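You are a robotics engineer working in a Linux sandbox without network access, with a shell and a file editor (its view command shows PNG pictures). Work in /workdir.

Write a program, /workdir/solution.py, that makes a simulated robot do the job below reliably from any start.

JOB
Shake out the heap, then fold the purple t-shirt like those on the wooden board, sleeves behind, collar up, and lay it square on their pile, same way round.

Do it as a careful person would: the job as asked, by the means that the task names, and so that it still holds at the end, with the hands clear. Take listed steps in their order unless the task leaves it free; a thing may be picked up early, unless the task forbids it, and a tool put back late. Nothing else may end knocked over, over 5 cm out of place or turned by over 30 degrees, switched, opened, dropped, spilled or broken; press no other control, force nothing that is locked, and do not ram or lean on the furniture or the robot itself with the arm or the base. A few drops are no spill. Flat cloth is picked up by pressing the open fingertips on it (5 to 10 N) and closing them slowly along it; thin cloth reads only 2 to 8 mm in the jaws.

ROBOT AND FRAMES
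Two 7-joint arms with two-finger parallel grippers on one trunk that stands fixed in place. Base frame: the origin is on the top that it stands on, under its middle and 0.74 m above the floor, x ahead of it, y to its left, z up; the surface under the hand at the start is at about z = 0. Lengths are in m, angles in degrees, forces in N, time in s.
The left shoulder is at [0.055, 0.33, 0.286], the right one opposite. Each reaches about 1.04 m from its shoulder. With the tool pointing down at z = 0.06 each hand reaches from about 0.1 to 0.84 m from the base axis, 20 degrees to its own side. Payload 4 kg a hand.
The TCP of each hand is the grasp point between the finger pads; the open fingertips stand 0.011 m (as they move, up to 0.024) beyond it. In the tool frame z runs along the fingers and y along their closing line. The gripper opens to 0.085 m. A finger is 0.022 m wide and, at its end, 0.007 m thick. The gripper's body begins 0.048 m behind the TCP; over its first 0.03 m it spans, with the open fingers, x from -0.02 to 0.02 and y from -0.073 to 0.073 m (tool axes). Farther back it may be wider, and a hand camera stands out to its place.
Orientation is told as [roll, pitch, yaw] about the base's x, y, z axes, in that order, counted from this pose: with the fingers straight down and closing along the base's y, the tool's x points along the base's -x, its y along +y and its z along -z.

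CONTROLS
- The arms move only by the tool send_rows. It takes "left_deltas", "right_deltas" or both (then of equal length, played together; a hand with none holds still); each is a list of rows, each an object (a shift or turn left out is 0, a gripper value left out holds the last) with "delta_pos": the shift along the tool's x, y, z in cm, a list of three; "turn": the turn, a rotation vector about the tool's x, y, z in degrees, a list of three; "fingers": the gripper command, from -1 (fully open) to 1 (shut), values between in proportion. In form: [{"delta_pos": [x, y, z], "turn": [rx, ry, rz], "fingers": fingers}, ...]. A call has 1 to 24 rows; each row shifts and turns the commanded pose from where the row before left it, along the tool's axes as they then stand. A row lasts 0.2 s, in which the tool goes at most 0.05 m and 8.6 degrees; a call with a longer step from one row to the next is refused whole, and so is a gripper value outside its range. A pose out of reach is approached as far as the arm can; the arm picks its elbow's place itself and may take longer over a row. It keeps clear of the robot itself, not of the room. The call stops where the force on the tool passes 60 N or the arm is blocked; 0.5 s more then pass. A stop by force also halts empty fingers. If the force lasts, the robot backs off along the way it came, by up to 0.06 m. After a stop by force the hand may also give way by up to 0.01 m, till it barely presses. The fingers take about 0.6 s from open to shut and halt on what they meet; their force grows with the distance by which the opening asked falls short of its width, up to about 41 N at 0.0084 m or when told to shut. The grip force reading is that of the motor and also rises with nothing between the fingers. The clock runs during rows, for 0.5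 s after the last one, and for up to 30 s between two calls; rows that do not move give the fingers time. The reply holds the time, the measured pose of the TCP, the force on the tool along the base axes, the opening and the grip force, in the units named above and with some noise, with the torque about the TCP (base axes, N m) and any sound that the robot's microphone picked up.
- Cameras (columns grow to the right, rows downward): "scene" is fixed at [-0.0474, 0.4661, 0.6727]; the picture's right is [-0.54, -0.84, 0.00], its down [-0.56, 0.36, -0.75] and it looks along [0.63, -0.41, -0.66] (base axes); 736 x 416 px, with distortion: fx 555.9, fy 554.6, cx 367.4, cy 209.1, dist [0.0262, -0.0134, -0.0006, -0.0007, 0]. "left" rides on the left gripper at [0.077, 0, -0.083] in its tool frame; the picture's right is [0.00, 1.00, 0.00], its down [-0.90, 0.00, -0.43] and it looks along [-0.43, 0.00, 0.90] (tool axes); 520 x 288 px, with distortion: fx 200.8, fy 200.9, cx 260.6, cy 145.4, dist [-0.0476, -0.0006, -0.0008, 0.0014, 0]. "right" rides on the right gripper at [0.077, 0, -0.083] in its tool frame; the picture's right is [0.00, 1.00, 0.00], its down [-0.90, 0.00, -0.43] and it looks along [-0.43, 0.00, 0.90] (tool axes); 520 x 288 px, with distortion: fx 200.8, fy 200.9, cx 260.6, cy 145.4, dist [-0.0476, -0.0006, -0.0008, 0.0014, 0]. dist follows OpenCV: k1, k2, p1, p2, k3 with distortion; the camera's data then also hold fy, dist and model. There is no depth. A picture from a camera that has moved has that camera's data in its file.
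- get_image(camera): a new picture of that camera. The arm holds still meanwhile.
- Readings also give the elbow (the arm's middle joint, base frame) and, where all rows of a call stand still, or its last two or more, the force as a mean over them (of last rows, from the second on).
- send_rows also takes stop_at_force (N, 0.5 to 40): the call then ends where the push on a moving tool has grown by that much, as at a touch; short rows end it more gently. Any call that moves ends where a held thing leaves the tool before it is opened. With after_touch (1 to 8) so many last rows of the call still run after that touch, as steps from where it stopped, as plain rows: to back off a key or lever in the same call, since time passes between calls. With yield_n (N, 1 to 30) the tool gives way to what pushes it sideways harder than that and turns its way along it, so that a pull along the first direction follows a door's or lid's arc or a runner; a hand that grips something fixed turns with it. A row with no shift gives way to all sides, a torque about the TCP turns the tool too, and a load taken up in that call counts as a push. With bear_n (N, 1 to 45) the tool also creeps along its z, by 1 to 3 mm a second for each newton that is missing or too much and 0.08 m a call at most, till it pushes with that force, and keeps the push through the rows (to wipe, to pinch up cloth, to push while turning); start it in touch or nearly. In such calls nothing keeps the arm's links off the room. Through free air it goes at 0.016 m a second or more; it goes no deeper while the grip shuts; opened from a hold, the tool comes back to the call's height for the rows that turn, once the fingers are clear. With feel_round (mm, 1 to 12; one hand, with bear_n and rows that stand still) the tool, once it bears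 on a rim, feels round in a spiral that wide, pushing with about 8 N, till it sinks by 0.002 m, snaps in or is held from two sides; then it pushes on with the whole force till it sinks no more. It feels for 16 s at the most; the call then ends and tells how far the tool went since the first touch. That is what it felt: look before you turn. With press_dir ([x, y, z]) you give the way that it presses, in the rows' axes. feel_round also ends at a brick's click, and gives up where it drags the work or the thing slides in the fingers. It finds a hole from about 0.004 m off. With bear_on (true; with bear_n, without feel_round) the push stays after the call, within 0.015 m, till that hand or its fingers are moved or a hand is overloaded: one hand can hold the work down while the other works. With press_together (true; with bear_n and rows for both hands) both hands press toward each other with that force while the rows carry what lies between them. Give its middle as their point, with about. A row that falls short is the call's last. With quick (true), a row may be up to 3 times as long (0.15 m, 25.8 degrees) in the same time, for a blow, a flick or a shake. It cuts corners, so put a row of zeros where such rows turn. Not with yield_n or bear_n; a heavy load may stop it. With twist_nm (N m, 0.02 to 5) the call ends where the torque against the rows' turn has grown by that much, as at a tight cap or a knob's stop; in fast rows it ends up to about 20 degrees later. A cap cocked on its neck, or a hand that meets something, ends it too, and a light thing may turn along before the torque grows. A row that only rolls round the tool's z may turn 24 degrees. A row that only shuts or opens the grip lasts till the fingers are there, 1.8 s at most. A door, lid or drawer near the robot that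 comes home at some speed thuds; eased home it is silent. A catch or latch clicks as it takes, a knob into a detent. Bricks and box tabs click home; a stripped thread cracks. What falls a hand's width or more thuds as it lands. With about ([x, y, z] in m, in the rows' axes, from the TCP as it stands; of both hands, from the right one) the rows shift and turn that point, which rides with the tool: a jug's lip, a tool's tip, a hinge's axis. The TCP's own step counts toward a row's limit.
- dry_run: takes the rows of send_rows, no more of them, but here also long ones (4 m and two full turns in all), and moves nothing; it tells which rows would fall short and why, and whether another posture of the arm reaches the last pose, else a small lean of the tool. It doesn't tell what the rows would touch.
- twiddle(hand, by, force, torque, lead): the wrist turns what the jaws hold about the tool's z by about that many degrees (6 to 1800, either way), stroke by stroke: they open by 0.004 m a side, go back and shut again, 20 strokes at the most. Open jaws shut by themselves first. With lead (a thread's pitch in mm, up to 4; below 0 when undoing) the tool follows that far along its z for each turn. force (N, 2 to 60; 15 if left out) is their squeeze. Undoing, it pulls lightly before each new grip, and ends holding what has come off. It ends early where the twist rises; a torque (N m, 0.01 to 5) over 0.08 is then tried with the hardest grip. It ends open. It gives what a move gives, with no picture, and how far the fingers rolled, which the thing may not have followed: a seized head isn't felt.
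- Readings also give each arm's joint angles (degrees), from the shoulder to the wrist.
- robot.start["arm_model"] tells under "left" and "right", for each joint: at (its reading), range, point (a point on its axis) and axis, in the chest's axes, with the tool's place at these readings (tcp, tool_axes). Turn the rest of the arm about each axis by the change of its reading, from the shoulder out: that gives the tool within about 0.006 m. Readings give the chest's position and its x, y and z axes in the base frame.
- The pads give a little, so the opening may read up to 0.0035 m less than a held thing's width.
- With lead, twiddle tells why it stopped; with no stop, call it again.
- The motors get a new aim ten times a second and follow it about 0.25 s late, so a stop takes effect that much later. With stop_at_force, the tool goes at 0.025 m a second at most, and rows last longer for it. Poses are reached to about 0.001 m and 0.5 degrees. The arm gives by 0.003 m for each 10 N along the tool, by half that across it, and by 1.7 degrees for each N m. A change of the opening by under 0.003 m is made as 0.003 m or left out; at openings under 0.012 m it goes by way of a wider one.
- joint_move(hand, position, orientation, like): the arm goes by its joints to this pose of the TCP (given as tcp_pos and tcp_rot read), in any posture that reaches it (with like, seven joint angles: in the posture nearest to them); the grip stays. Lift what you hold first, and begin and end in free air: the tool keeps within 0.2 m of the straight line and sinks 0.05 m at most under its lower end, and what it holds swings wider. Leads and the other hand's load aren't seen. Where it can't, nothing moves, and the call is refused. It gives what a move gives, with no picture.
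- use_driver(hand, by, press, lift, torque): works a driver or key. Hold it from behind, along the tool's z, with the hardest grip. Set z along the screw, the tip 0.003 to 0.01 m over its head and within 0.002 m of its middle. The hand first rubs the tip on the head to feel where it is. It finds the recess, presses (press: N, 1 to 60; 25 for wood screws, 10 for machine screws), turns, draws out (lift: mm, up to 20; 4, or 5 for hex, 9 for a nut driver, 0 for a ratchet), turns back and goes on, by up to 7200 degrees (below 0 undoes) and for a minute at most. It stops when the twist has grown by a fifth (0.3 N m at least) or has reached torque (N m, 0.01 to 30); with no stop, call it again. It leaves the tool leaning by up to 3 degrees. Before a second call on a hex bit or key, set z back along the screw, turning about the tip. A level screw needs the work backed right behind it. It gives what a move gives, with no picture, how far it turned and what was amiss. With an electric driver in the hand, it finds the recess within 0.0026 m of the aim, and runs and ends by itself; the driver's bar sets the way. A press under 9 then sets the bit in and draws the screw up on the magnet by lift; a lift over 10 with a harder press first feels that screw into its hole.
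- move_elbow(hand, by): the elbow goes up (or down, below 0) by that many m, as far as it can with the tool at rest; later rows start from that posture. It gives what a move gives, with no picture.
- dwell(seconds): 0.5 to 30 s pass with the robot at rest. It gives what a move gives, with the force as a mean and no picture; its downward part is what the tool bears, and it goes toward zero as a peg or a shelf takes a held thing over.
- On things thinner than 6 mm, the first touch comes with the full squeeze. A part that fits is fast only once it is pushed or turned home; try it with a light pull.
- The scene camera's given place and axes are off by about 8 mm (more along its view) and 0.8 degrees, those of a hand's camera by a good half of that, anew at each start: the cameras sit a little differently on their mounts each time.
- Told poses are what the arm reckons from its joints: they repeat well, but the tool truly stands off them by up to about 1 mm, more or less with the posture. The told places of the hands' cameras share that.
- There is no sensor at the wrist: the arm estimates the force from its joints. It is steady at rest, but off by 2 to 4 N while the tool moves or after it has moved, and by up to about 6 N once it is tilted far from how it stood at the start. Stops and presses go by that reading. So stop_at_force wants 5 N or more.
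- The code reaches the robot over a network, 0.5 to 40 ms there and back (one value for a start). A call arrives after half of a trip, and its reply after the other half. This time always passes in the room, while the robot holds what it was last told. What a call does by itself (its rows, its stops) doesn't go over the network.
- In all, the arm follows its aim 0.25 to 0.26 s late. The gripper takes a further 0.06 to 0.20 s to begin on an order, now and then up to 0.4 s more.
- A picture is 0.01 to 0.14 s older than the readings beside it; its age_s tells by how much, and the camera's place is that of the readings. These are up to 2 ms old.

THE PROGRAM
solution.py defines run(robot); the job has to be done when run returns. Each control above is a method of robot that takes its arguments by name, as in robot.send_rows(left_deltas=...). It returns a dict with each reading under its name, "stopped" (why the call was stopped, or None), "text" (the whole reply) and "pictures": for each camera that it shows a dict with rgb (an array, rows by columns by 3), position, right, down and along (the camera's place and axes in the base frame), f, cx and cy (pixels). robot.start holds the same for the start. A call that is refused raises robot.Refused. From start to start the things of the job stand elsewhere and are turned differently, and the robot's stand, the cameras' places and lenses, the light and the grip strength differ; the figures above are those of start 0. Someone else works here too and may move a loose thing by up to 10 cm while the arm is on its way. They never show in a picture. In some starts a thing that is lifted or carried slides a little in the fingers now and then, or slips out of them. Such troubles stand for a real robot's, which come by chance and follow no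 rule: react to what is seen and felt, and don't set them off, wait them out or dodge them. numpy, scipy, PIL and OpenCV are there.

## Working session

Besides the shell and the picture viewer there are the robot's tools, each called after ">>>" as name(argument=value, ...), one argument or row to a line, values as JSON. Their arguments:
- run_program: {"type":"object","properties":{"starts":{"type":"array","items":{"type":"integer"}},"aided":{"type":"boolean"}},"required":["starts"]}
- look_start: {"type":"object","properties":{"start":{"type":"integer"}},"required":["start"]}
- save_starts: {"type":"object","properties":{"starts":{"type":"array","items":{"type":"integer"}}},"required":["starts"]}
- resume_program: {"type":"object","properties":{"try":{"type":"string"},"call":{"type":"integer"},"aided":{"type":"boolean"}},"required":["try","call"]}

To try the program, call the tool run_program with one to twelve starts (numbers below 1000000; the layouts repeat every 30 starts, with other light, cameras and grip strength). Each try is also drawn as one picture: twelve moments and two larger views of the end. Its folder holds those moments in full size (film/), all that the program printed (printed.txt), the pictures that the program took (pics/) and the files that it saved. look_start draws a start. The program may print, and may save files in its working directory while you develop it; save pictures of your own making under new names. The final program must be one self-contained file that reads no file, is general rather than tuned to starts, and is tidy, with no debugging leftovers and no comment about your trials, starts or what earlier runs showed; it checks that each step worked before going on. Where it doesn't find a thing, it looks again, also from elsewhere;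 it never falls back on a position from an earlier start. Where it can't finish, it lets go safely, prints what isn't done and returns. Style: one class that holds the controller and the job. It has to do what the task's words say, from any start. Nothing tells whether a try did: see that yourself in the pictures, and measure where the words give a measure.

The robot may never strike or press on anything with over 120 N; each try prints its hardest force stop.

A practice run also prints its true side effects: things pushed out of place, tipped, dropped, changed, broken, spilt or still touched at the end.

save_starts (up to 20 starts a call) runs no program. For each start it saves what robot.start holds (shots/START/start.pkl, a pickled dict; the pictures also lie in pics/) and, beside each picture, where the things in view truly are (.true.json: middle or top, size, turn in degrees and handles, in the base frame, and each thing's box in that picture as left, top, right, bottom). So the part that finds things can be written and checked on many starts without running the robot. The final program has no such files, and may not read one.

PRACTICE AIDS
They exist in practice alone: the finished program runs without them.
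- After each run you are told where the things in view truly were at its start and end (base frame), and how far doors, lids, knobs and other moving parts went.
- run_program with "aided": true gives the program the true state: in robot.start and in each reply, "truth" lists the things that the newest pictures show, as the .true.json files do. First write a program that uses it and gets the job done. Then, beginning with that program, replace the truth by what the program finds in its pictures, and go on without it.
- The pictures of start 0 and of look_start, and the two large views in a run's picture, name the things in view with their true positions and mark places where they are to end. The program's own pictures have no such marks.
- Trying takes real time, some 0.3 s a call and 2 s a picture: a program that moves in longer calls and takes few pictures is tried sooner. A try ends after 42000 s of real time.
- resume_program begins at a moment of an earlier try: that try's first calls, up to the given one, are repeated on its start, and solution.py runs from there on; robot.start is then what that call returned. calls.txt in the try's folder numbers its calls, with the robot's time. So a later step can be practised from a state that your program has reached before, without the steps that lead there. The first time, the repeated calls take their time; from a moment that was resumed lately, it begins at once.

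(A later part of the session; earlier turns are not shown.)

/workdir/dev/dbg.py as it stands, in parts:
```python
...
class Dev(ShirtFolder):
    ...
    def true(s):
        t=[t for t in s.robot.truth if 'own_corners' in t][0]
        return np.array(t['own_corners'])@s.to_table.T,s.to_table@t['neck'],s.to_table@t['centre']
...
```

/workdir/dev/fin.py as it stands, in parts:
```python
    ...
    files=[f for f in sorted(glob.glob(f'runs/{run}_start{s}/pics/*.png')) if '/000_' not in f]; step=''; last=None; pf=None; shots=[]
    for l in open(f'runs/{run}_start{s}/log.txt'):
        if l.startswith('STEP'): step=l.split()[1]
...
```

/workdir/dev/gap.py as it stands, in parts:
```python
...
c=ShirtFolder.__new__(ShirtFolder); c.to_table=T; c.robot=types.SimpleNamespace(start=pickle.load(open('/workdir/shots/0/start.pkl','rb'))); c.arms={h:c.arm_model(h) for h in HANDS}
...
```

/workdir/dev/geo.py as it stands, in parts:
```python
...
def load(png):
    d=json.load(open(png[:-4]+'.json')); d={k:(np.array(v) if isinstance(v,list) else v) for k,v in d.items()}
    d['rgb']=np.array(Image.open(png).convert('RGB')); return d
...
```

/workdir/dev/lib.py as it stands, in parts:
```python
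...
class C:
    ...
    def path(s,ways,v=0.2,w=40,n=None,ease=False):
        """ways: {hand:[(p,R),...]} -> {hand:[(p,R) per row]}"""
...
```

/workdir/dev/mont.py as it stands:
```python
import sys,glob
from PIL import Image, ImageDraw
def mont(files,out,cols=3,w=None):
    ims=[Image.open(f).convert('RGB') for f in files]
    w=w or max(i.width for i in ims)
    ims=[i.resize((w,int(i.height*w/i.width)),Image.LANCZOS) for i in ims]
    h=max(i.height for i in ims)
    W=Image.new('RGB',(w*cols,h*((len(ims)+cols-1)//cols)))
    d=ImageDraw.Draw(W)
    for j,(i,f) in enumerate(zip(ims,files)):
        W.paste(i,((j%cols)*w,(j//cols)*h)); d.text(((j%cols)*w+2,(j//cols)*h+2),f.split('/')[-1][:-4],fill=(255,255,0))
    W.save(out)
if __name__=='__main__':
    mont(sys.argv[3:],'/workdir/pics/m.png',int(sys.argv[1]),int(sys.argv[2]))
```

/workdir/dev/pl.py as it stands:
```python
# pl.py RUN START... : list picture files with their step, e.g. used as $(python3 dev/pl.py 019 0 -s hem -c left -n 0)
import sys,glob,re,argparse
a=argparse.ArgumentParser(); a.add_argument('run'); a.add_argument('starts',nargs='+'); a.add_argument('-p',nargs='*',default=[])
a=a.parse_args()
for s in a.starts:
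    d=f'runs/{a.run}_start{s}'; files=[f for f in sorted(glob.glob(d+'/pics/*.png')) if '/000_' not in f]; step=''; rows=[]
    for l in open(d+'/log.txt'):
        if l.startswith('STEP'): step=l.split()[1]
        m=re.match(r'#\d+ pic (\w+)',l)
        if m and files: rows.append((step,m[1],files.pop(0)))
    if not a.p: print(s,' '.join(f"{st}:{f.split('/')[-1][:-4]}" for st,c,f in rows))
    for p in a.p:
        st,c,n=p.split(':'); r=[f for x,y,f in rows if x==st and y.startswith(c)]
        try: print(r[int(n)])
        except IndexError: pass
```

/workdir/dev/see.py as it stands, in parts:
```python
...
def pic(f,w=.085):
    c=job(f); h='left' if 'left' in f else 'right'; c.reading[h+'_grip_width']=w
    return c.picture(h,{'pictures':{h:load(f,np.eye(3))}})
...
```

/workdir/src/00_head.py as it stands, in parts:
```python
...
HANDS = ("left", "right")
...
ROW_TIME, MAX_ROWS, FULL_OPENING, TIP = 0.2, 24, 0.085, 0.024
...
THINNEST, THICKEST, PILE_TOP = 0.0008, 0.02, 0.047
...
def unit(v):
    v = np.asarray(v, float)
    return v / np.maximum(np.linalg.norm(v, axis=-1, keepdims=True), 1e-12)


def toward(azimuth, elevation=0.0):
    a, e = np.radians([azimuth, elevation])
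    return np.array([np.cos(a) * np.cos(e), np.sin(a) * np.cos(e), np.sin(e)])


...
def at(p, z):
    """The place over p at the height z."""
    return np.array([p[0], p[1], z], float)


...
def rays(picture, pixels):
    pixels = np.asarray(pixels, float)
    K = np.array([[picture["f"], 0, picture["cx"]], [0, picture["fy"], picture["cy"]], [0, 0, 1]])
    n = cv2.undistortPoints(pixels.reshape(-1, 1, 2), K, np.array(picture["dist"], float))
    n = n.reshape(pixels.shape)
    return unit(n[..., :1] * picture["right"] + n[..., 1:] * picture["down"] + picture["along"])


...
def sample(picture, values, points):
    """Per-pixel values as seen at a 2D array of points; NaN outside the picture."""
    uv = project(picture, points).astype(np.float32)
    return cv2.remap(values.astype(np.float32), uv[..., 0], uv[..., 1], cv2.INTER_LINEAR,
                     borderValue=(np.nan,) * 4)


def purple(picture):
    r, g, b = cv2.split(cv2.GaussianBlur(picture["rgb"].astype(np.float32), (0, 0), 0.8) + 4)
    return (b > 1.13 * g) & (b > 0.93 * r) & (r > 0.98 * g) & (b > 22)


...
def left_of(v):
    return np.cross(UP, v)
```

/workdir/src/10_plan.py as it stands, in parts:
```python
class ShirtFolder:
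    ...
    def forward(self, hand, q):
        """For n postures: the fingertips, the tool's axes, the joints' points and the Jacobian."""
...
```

View /workdir/runs/023_start39/film.png

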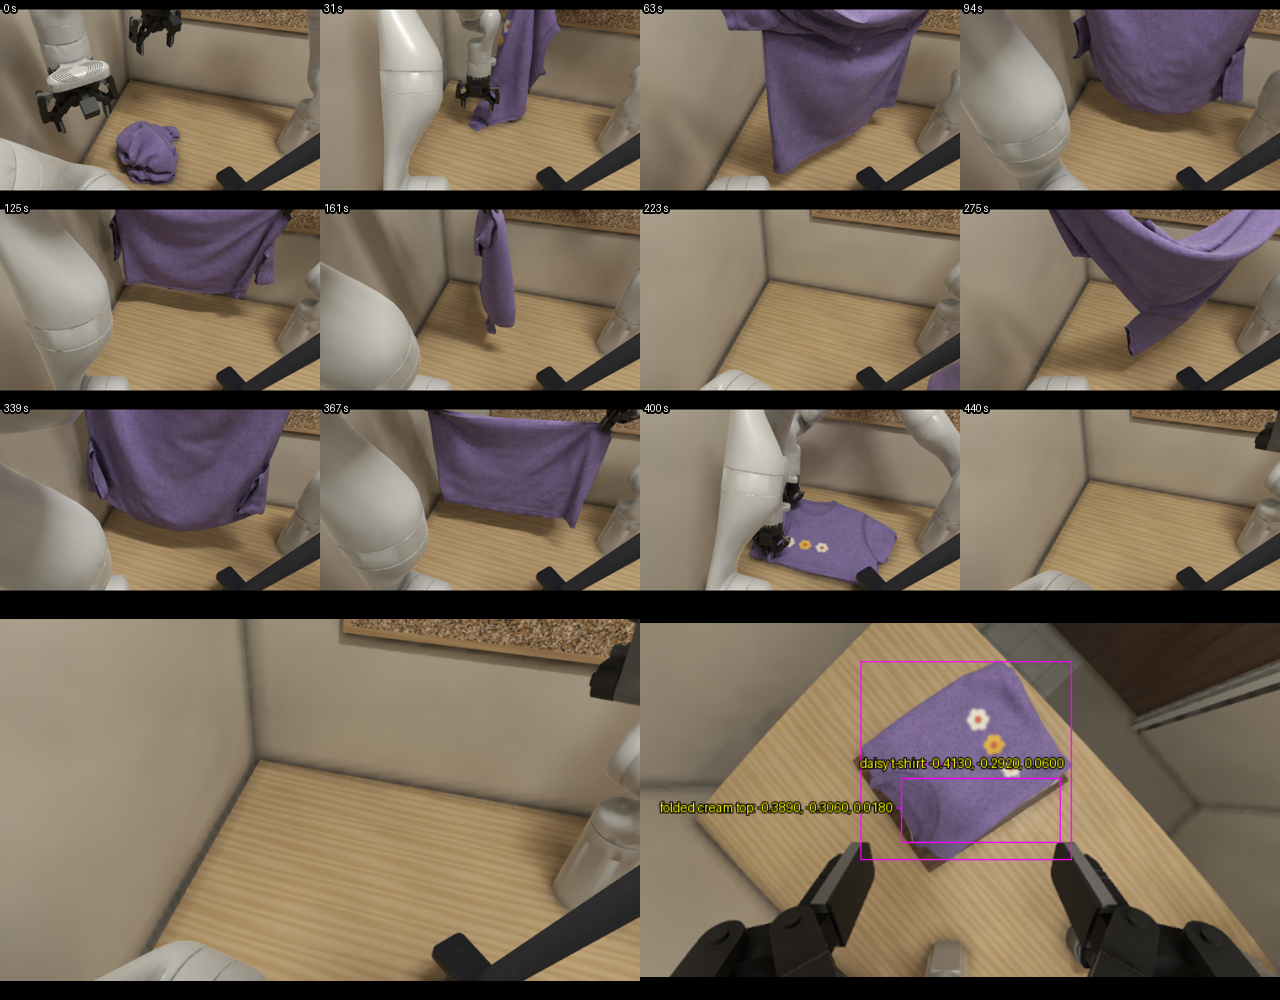

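```bash
cd /workdir && python3 dev/mont.py 4 400 $(python3 dev/pl.py 023 48 42 49 37 41 47 -p carry:scene:0 carry:left:1 carry:left:2 carry:right:2)
```

```text
(no output)
```

View /workdir/pics/m.png

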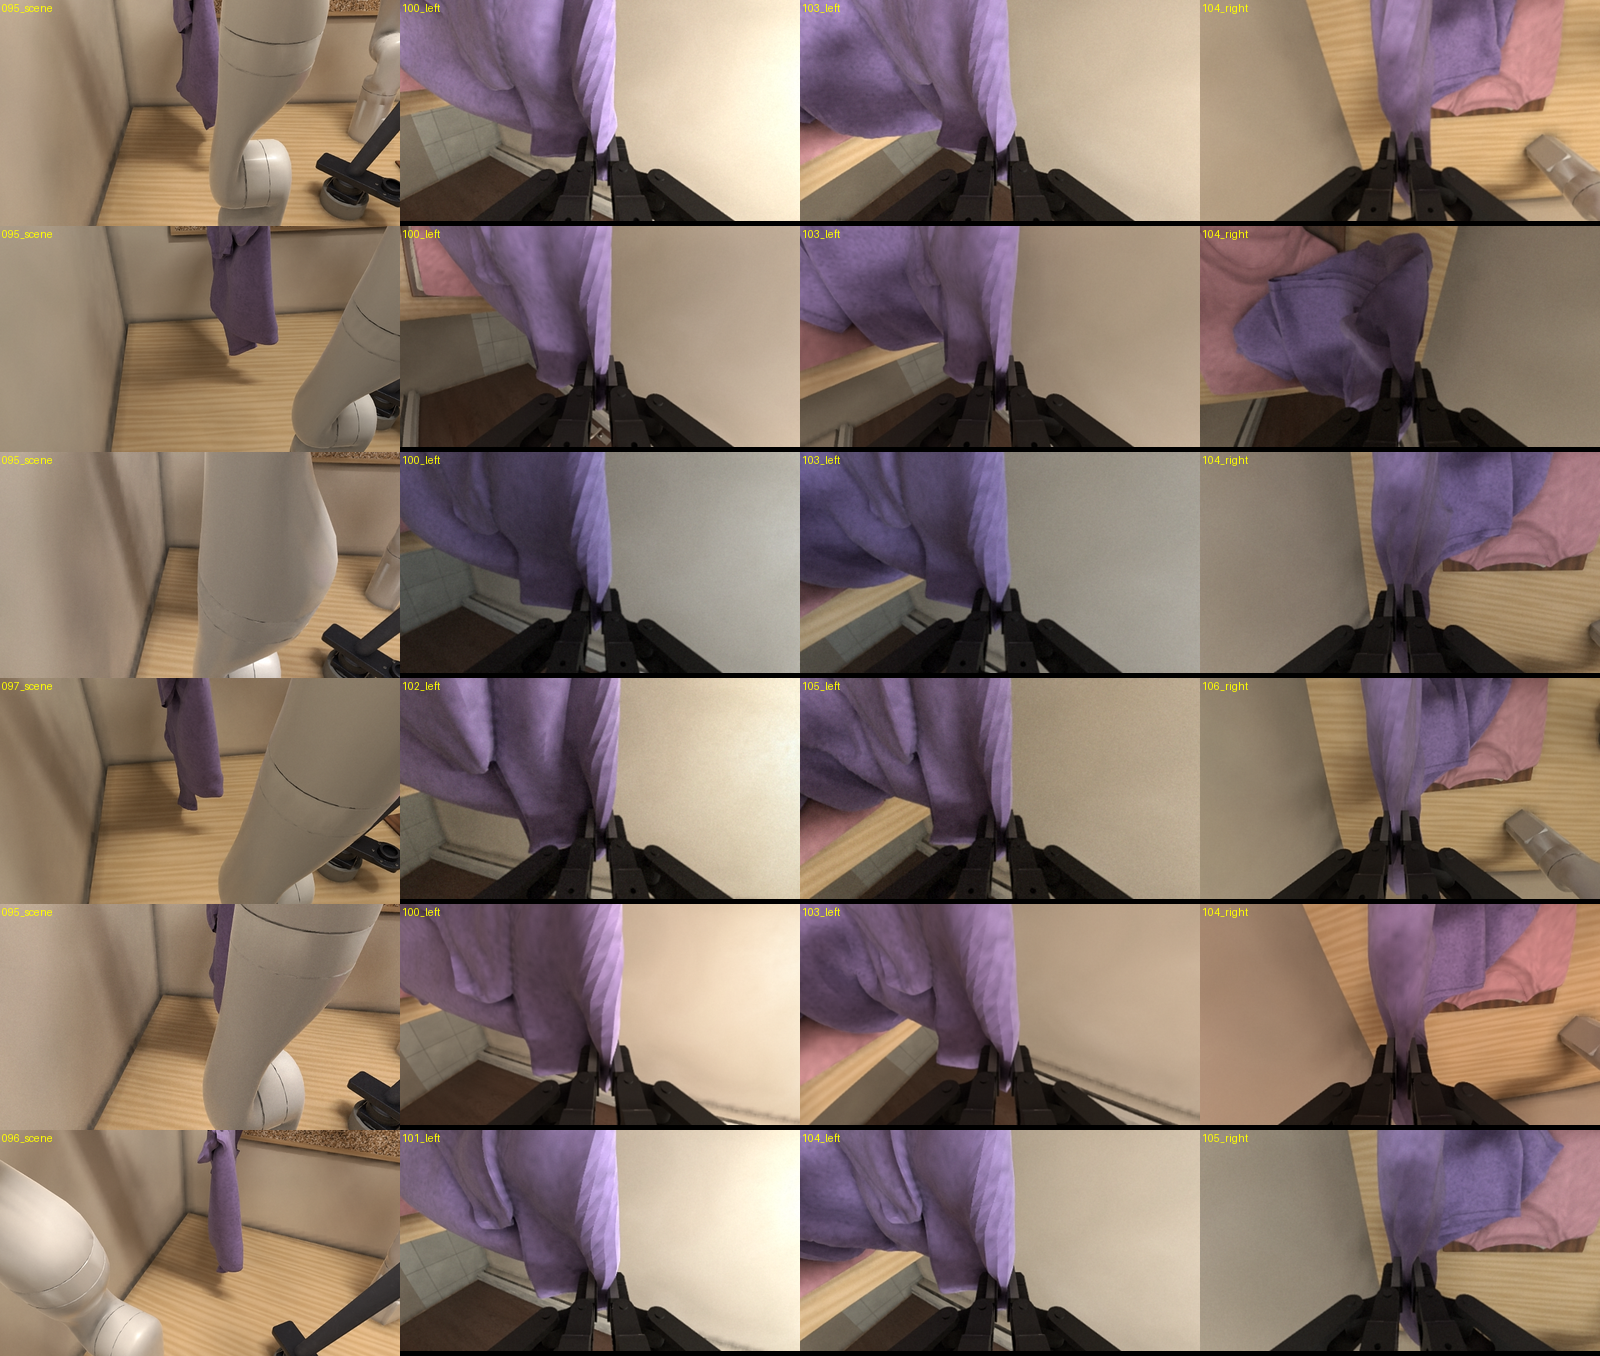

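```bash
cd /workdir && cat > dev/lay.py <<'E'
# lay.py RUN S... : per call of the carry: clamp angles in the cloth's plane (left,right), span, dz, widths
import sys; sys.path.insert(0,'/workdir/dev')
from gap import *
for s in sys.argv[2:]:
    step=''; rows=[]
    for l in open(f'runs/{sys.argv[1]}_start{s}/log.txt'):
        if l.startswith('STEP'):
            if rows:
                z=[r[0] for r in rows]; pick=[0,1,int(np.argmax(z))]+[i for i in range(3,len(rows)) if z[i]<.6]
                print('s'+s,' |'.join('z%.2f a%+3.0f%+3.0f sp%+3.0f dz%+3.0f'%(*rows[i][:3],rows[i][3]-rows[0][3],rows[i][4]) for i in pick),'w',rows[0][5],rows[-1][5],'span %.0f'%rows[0][3])
            step=l.split()[1]; rows=[]
        ms=list(re.finditer(r' ([lr])\[([^\]]*)\] q(\[[^\]]*\]) Fz(\S+) w(\S+)',l))
        if step=='carry' and len(ms)==2 and all(float(m[5])<.02 for m in ms):
            R=[c.forward(h,np.array([eval(m[3])],float))[1][0] for h,m in zip(HANDS,ms)]
            p=[np.array(m[2].split(),float)+TIP*r[:,2] for m,r in zip(ms,R)]; e=unit(p[1]-p[0])
            rows.append(((p[0][2]+p[1][2])/2,*[np.degrees(np.arcsin(r[:,2]@e)) for r in R],1e3*np.linalg.norm(p[1]-p[0]),1e3*(p[1][2]-p[0][2]),[round(float(m[5])*1e4) for m in ms]))
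E
python3 dev/lay.py 023 33 36 38 42 45 48 49 39 43 47 37 41
```

```text
s33 z0.01 a -1-10 sp +0 dz +1 |z0.54 a+11 +6 sp -8 dz +6 |z0.89 a-15+11 sp +1 dz -8 |z0.57 a +9-13 sp-12 dz -1 |z0.29 a +3 -0 sp -1 dz -0 |z0.07 a +1 +0 sp -0 dz -2 w [84, 84] [76, 51] span 227
s36 z0.01 a -3 -4 sp +0 dz +0 |z0.54 a+14 +1 sp -5 dz+11 |z0.93 a-28+10 sp -3 dz +1 |z0.58 a -7+10 sp +5 dz -3 |z0.29 a +0 -1 sp +3 dz +1 |z0.07 a +3 +5 sp +4 dz +2 w [108, 75] [75, 68] span 222
s38 z0.01 a -6-14 sp +0 dz +2 |z0.53 a+15 +0 sp -8 dz +2 |z0.89 a-13+15 sp +4 dz -1 |z0.57 a -5-24 sp-13 dz-20 |z0.29 a -4 -5 sp -1 dz -1 |z0.07 a -0 -1 sp -1 dz -1 w [95, 67] [73, 60] span 228
s42 z0.01 a +0 -2 sp +0 dz +0 |z0.52 a+15 -1 sp -9 dz +4 |z0.94 a-30+11 sp -1 dz +4 |z0.58 a -5 -0 sp +2 dz +1 |z0.29 a +3 +0 sp +2 dz +3 |z0.07 a +4 +5 sp +2 dz +1 w [93, 80] [67, 64] span 222
s45 z0.01 a -2-10 sp +0 dz +1 |z0.51 a+12 +9 sp -6 dz +2 |z0.86 a-13+13 sp +3 dz -1 |z0.57 a +1-38 sp-23 dz-15 |z0.29 a -0 -2 sp -2 dz +1 |z0.07 a +3 +1 sp -1 dz +1 w [72, 72] [65, 57] span 224
s48 z0.01 a -1-11 sp +0 dz +3 |z0.52 a+14 -2 sp -6 dz +9 |z0.92 a-28+10 sp +5 dz -3 |z0.59 a -2-22 sp-12 dz -9 |z0.29 a -0 -2 sp -1 dz -0 |z0.07 a +3 +2 sp -1 dz +0 w [75, 67] [67, 60] span 224
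s49 z0.01 a -7-10 sp +0 dz +0 |z0.51 a+11 -4 sp -8 dz -0 |z0.91 a-15 +6 sp +4 dz -5 |z0.58 a +3-31 sp-18 dz-10 |z0.29 a -1 -4 sp -3 dz +2 |z0.07 a +0 -1 sp -1 dz +3 w [76, 187] [67, 48] span 227
s39 z0.01 a -5-10 sp +0 dz +0 |z0.51 a+11 -1 sp -8 dz -2 |z0.89 a-29+10 sp +5 dz -2 |z0.56 a+11-14 sp-15 dz-10 |z0.29 a -0 -2 sp -1 dz -3 |z0.07 a +2 +0 sp +0 dz -1 w [129, 71] [64, 64] span 226
s39 z0.01 a -8-14 sp +0 dz +2 |z0.54 a+11 +4 sp -8 dz+15 |z0.92 a-31+10 sp +1 dz -5 |z0.58 a +9-18 sp-15 dz -4 |z0.29 a +1 -1 sp +0 dz +0 |z0.07 a -1 +1 sp +4 dz +2 w [85, 71] [69, 64] span 219
s43 z0.01 a -3-17 sp +0 dz +3 |z0.54 a +8 +2 sp -3 dz +9 |z0.95 a-16+10 sp +6 dz +1 |z0.58 a +9-18 sp-11 dz -8 |z0.29 a +1 -1 sp -0 dz +1 |z0.07 a -0 -0 sp -0 dz +1 w [79, 97] [72, 61] span 217
s47 z0.01 a -5-11 sp +0 dz +0 |z0.51 a +9 -3 sp -7 dz +1 |z0.91 a-16 +7 sp +2 dz -2 |z0.58 a +7-27 sp-16 dz-11 |z0.29 a -0 -3 sp -2 dz -2 |z0.07 a +1 -0 sp -0 dz +0 w [75, 71] [68, 61] span 218
s37 z0.00 a +0-10 sp +0 dz +1 |z0.50 a+17 -1 sp-11 dz +1 |z0.91 a-29 +9 sp +4 dz -2 |z0.57 a-10-13 sp -5 dz-15 |z0.29 a -4 -2 sp +1 dz +2 |z0.07 a +4 +2 sp +0 dz +1 w [88, 92] [68, 65] span 222
s41 z0.01 a -1 -8 sp +0 dz +0 |z0.51 a+15 -3 sp -8 dz +2 |z0.86 a-28+13 sp +7 dz -1 |z0.58 a +5-32 sp-19 dz-15 |z0.29 a -0 -1 sp +0 dz +1 |z0.07 a +4 +3 sp -0 dz +1 w [92, 76] [76, 69] span 234
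s41 z0.01 a -0-11 sp +0 dz +2 |z0.51 a+13 -2 sp -9 dz +5 |z0.87 a-27+12 sp +2 dz +0 |z0.58 a +9-35 sp-24 dz-11 |z0.29 a +1 -2 sp -3 dz +0 |z0.07 a +3 +3 sp -2 dz +1 w [79, 76] [73, 59] span 224
```

```bash
cd /workdir && C=4 K="x=(0,.56),y=(-.22,.68),res=.0016" python3 dev/see.py $(python3 dev/pl.py 023 33 36 38 42 45 48 49 39 43 47 37 41 -p carry:left:0) && python3 -c "
from PIL import Image; im=Image.open('pics/t.png'); print(im.size)"
```

```text
(1400, 1689)
```

View /workdir/pics/t.png

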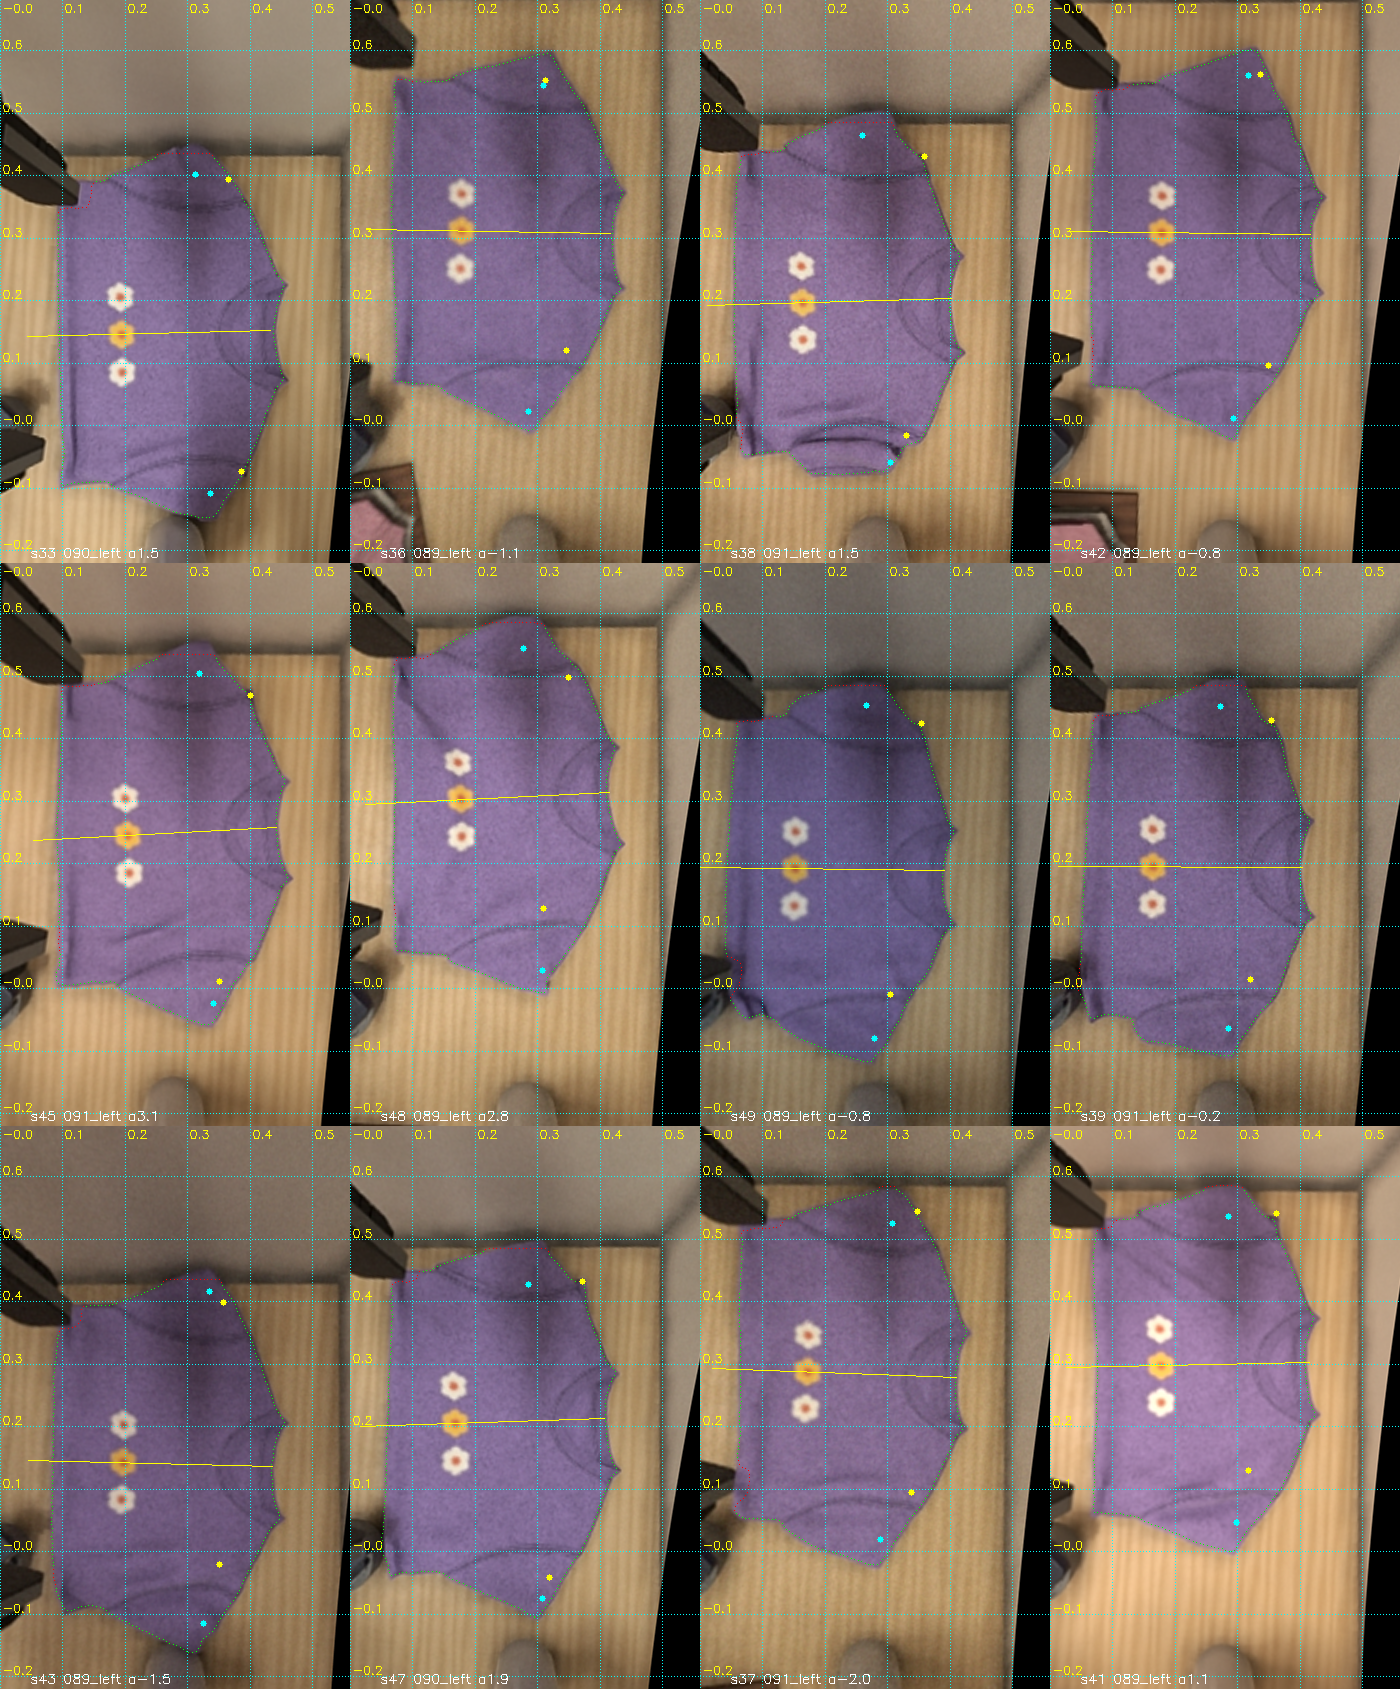

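```bash
cd /workdir && cat > dev/pv.py <<'E'
# pv.py RUN step:cam:idx S... : pictures projected on the pile's top, in its frame -> pics/t.png
import sys,os,re,subprocess; sys.path.insert(0,'/workdir/dev')
from see import *
run=sys.argv[1]; ims=[]; res=float(os.environ.get('RES',.002)); n=int(os.environ.get('C',6))
for s in sys.argv[3:]:
  for sel in sys.argv[2].split(','):
    f=subprocess.check_output(['python3','dev/pl.py',run,s,'-p',sel],text=True).strip()
    l=[l for l in open(f'runs/{run}_start{s}/log.txt') if l.startswith('PILE')][0]; x=[float(v) for v in re.findall(r'-?[\d.]+(?:e-?\d+)?',l)]
    mid=np.array(x[:3]); u=toward(x[3]); v=left_of(u); p=pic(f); a,b=np.meshgrid(np.arange(.22,-.26,-res),np.arange(.26,-.28,-res))
    im=np.nan_to_num(sample(p,p['rgb'],at(mid,PILE_TOP+.004)+a[...,None]*v+b[...,None]*u)).astype(np.uint8).copy()
    px=lambda a,b:(int((.22-a)/res),int((.26-b)/res))
    cv2.rectangle(im,px(.139,.175),px(-.139,-.175),(255,255,0)); cv2.putText(im,'s'+s,(4,14),0,.5,(255,255,255)); ims.append(im)
ims+=[ims[0]*0]*(-len(ims)%min(n,len(ims)))
Image.fromarray(np.vstack([np.hstack(ims[i:i+n]) for i in range(0,len(ims),n)])).save('/workdir/pics/t.png')
E
python3 dev/pv.py 023 carry:left:2,carry:right:2 33 36 38 42 45 48 49 39 43 47 37 41
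```

```text
(no output)
```

View /workdir/pics/t.png

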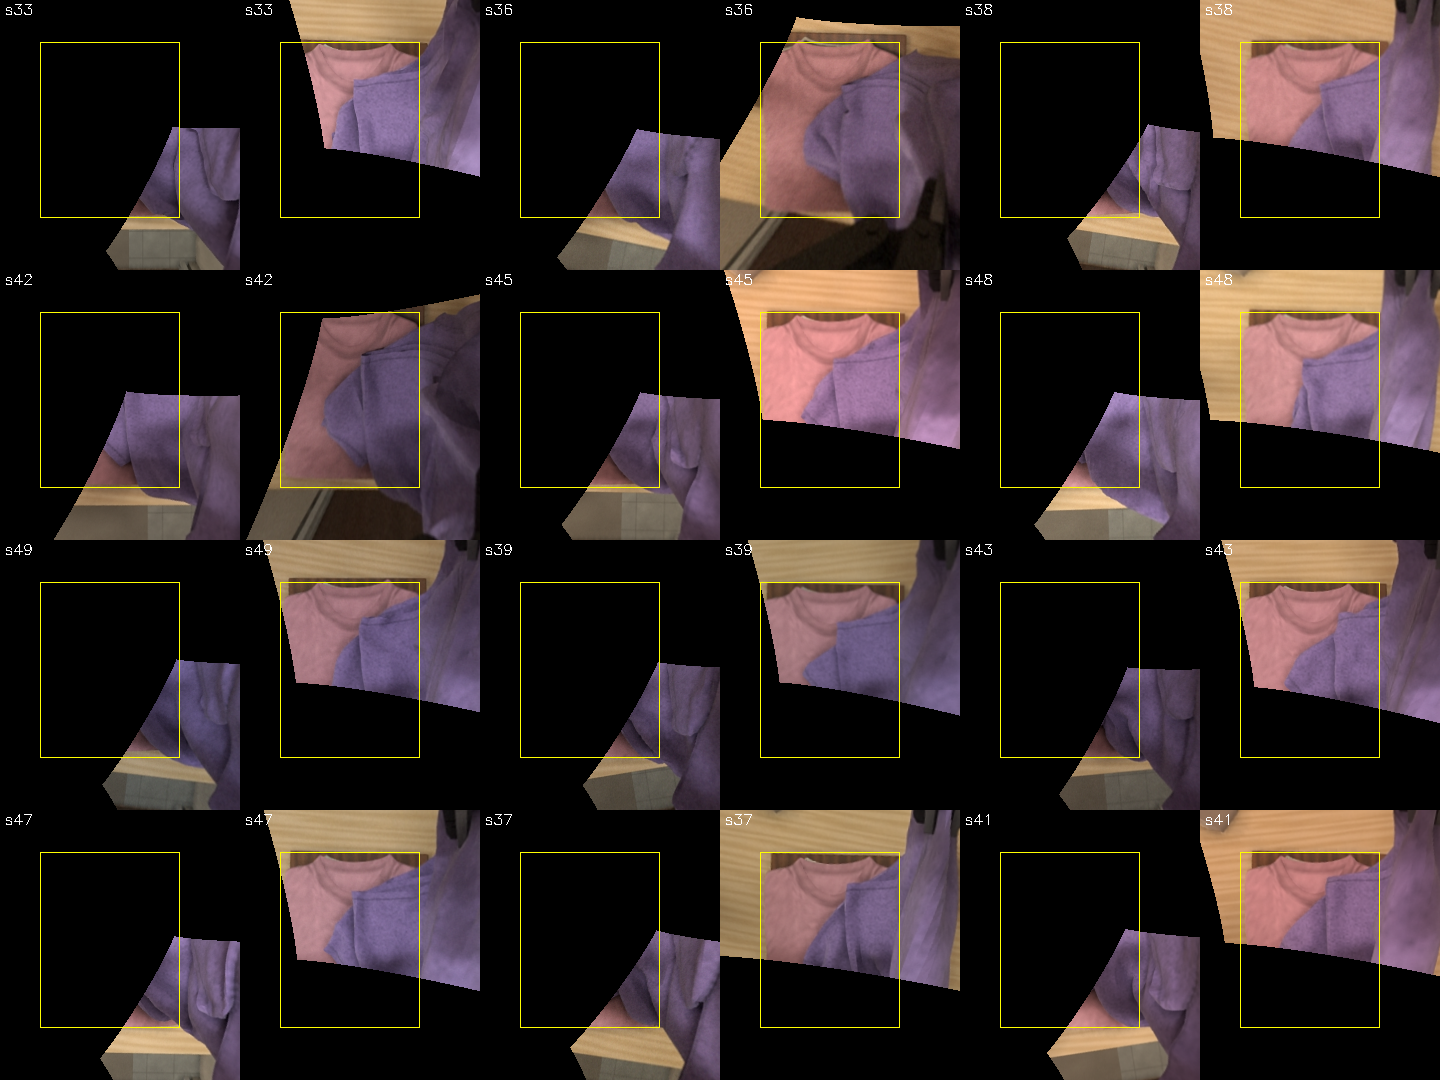

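```bash
cd /workdir && python3 dev/pv.py 023 carry:left:3,carry:right:3 33 36 38 42 45 48 49 39 43 47 37 41;  python3 dev/mont.py 3 520 $(python3 dev/pl.py 023 48 42 41 -p carry:left:3) $(python3 dev/pl.py 023 48 42 41 -p carry:right:3)
```

```text
(no output)
```

View /workdir/pics/t.png

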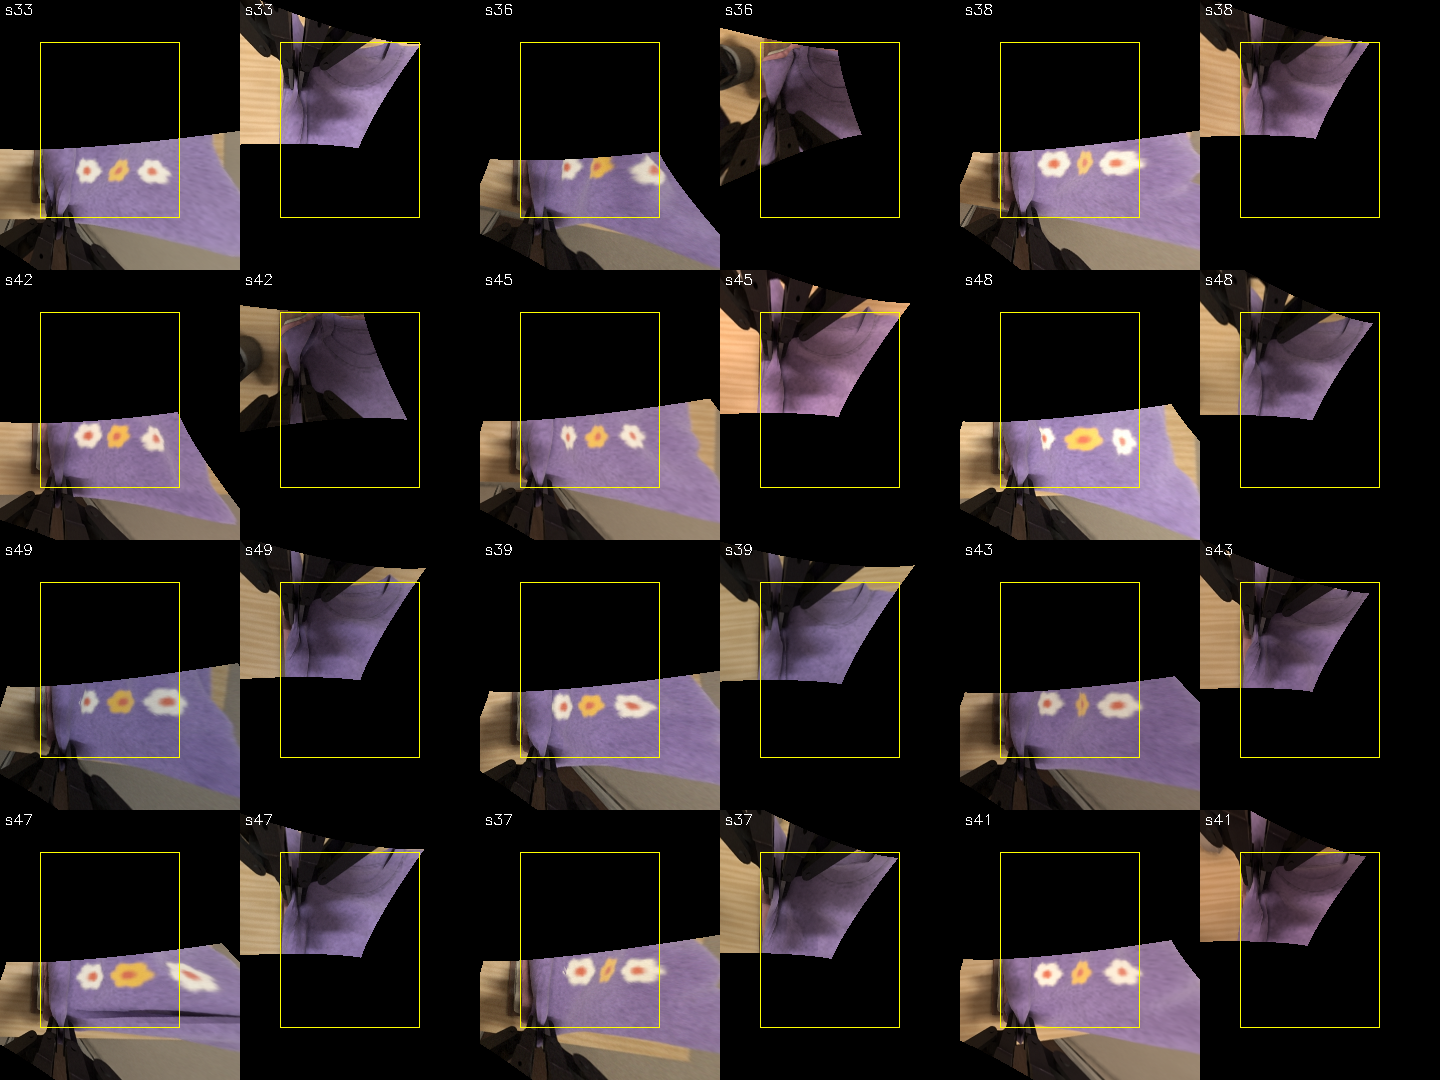

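View /workdir/pics/m.png

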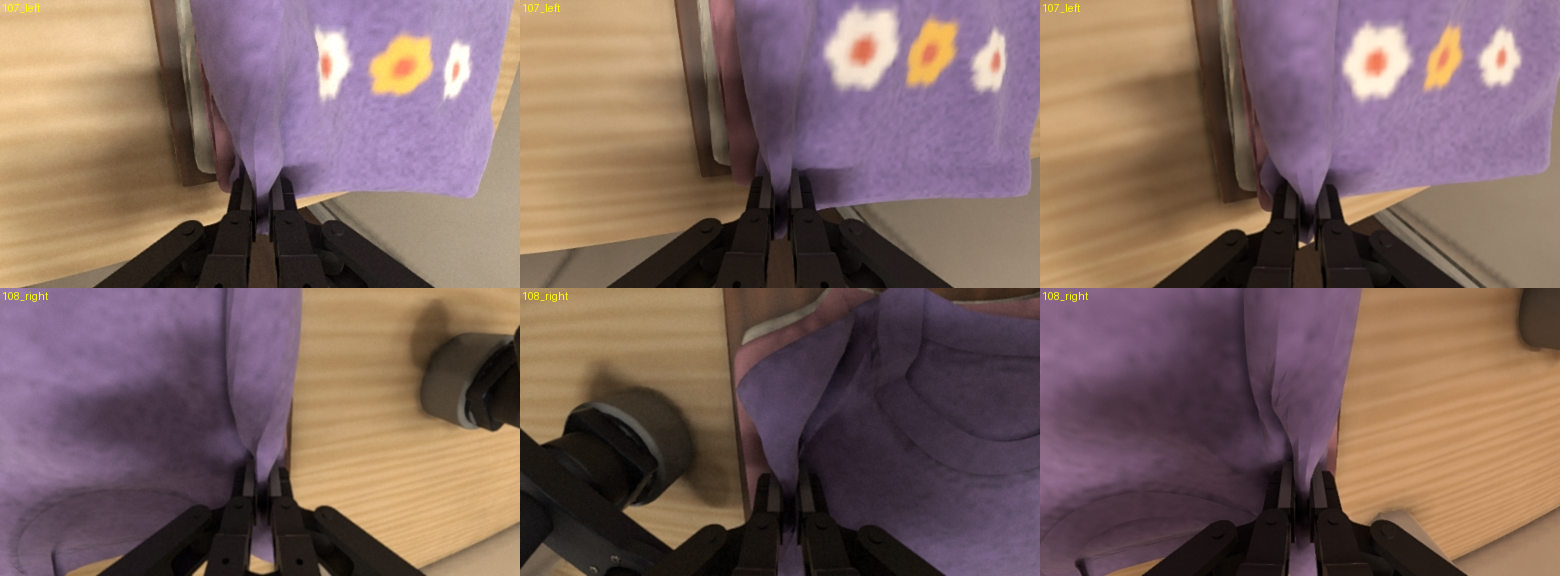

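```bash
cd /workdir && cat > dev/tri.py <<'E'
# tri.py RUN S... : heights (above the pile) of the daisies and the bottom right corner, from the low and the top view
import sys,os,re,subprocess; sys.path.insert(0,'/workdir/dev')
from see import *
def get(run,s,sel): return subprocess.check_output(['python3','dev/pl.py',run,s,'-p',sel],text=True).strip()
def pile(run,s):
    l=[l for l in open(f'runs/{run}_start{s}/log.txt') if l.startswith('PILE')][0]; x=[float(v) for v in re.findall(r'-?[\d.]+(?:e-?\d+)?',l)]
    return np.array(x[:3]),toward(x[3]),left_of(toward(x[3]))
def meet(p,a,q,b):
    A=np.stack([a,-b],1); t=np.linalg.lstsq(A,q-p,rcond=None)[0]; return (p+a*t[0]+q+b*t[1])/2,np.linalg.norm(p+a*t[0]-q-b*t[1])
def daisies(p,v):
    m=purple(p); lab,n=ndimage.label(ndimage.binary_fill_holes(m)&~m); out=[]; rgb=cv2.GaussianBlur(p['rgb'].astype(np.float32),(0,0),1)
    for i in np.argsort(-np.bincount(lab.ravel())[1:])[:3]+1:
        k=ndimage.binary_erosion(lab==i,iterations=2); red=np.where(k,rgb[...,0]/(rgb[...,1]+1),0); y,x=ndimage.center_of_mass(red>red.max()*.9); out.append(rays(p,[x,y]))
    return sorted(out,key=lambda r:-r@v)
if __name__=='__main__':
  run=sys.argv[1]
  for s in sys.argv[2:]:
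    mid,u,v=pile(run,s); a,b=pic(get(run,s,'carry:left:3')),pic(get(run,s,'look:right:0')); out='s'+s
    for ra,rb in zip(daisies(a,v),daisies(b,v)):
        P,e=meet(a['position'],ra,b['position'],rb); out+=' | v%+4.0f u%+4.0f h%3.0f e%.0f'%(1e3*(P-mid)@v,1e3*(P-mid)@u,1e3*(P-mid)[2],1e3*e)
    rs=[]
    for p in (a,b):
        lab,n=ndimage.label(purple(p)); y,x=np.nonzero(lab==np.bincount(lab.ravel())[1:].argmax()+1); r=rays(p,np.c_[x,y]); r=r[r[:,2]<-.1]; q=p['position']+r*((.08-p['position'][2])/r[:,2])[:,None]; rs.append(r[(q@(-u-.6*v)).argmax()])
    P,e=meet(a['position'],rs[0],b['position'],rs[1]); print(out,'|| corner v%+4.0f u%+4.0f h%3.0f e%.0f'%(1e3*(P-mid)@v,1e3*(P-mid)@u,1e3*(P-mid)[2],1e3*e))
E
python3 dev/tri.py 023 33 36 38 42 45 48 49 39 43 47 37 41; python3 dev/mont.py 3 520 $(python3 dev/pl.py 023 48 42 41 -p tip:left:1)  $(python3 dev/pl.py 023 48 42 41 -p tip:right:3) $(python3 dev/pl.py 023 48 42 41 -p tip:right:4)
```

```text
s33 | v +70 u -78 h 31 e2 | v +13 u -80 h 26 e4 | v -44 u -80 h 25 e1 || corner v -90 u-166 h 67 e23
 ** On entry to DLASCL parameter number  4 had an illegal value
 ** On entry to DLASCL parameter number  4 had an illegal value
 ** On entry to DLASCL parameter number  4 had an illegal value
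 ** On entry to DLASCL parameter number  4 had an illegal value
 ** On entry to DLASCL parameter number  5 had an illegal value
 ** On entry to DLASCL parameter number  4 had an illegal value
scipy/ndimage/_measurements.py:1550: RuntimeWarning: invalid value encountered in scalar divide
  results = [sum_labels(input * grids[dir].astype(float), labels, index) / normalizer
Traceback (most recent call last):
  File "/workdir/dev/tri.py", line 20, in <module>
    P,e=meet(a['position'],ra,b['position'],rb); out+=' | v%+4.0f u%+4.0f h%3.0f e%.0f'%(1e3*(P-mid)@v,1e3*(P-mid)@u,1e3*(P-mid)[2],1e3*e)
        ~~~~^^^^^^^^^^^^^^^^^^^^^^^^^^^^^^^^^^^
  File "/workdir/dev/tri.py", line 9, in meet
    A=np.stack([a,-b],1); t=np.linalg.lstsq(A,q-p,rcond=None)[0]; return (p+a*t[0]+q+b*t[1])/2,np.linalg.norm(p+a*t[0]-q-b*t[1])
                            ~~~~~~~~~~~~~~~^^^^^^^^^^^^^^^^^^
numpy.linalg.LinAlgError: SVD did not converge in Linear Least Squares
```

View /workdir/pics/m.png

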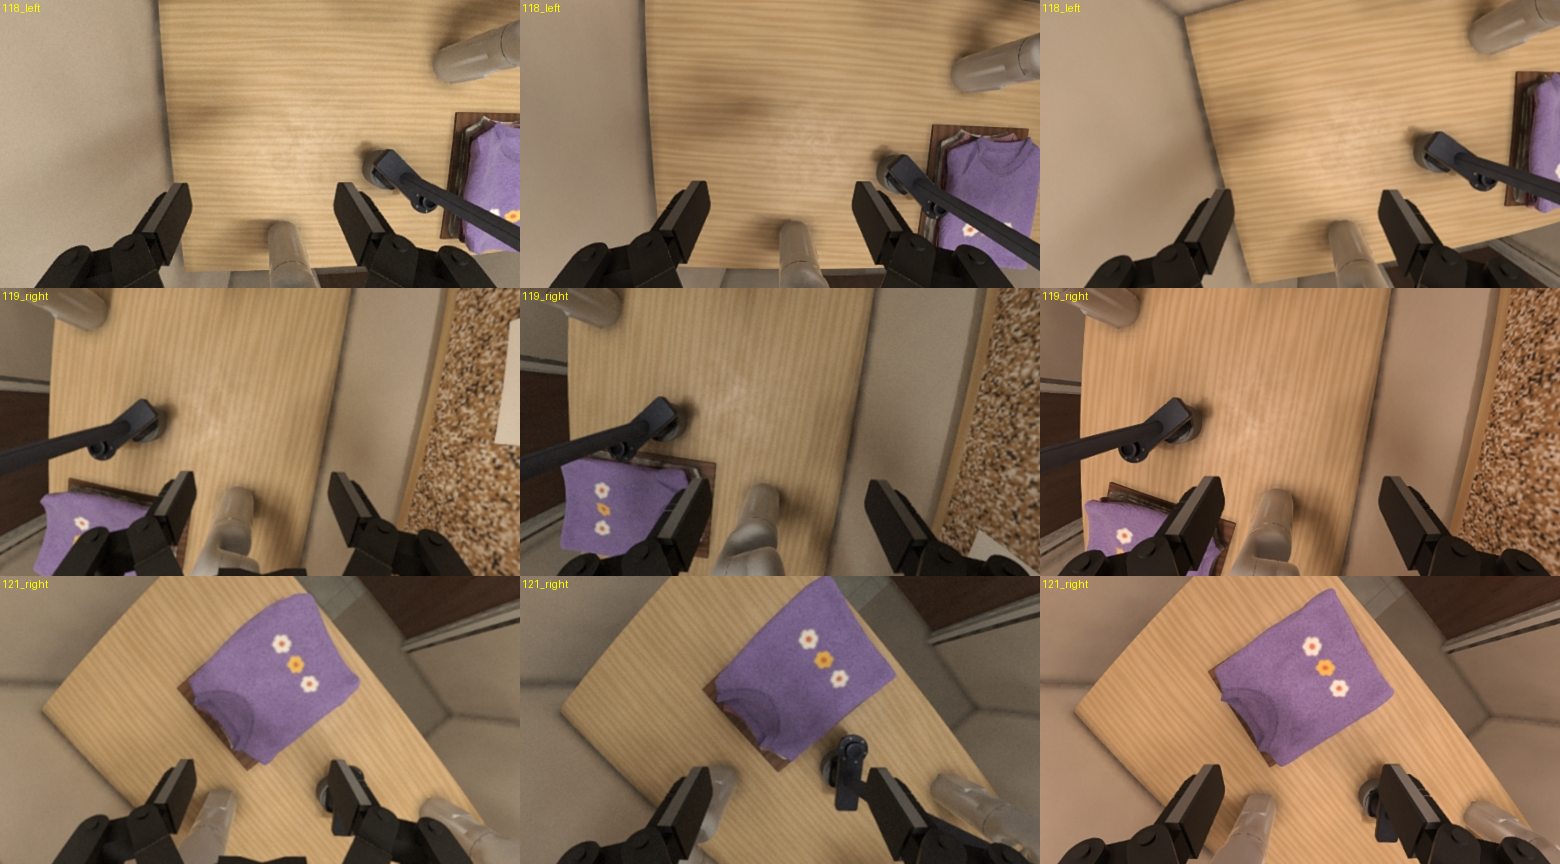

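```bash
cd /workdir && for n in 1 6 12; do python3 - <<E
import json,glob
for f in sorted(glob.glob('shots/$n/pics/*.true.json')):
    d=json.load(open(f))
    for t in d['things']:
        if 'daisy' not in json.dumps(t) or ($n==1 and 'left' in f): print($n,f.split('_')[-1][:5],json.dumps(t)[:520])
    if $n==1 and 'left' in f: print({k:v for k,v in d.items() if k!='things'})
E
done; ls runs/023_start39/pics | head -8; grep -h "pic right own" runs/023_start39/log.txt | tail -1
```

```text
1 left. {"name": "daisy t-shirt", "centre": [0.413, 0.259, 0.044], "corners": [[0.392, 0.356, 0.062], [0.302, 0.231, 0.003], [0.491, 0.119, 0.007], [0.537, 0.303, 0.009]], "top_z": 0.144, "own_corners": [[0.363, 0.18, 0.004], [0.405, 0.279, 0.002], [0.467, 0.118, 0.012], [0.324, 0.241, 0.001]], "lies_open": 0.12, "neck": [0.506, 0.328, 0.004], "box": [103, 66, 197, 164]}
{'time_s': 0.0}
000_left.json
000_left.png
000_right.json
000_right.png
000_scene.json
000_scene.png
002_left.json
002_left.png
#216 pic right own [[0.086, -0.463, 0.049], [0.012, -0.534, 0.049], [-0.034, -0.474, 0.048], [-0.046, -0.551, 0.064]] neck [ 0.092 -0.518  0.049] open 0.28
```

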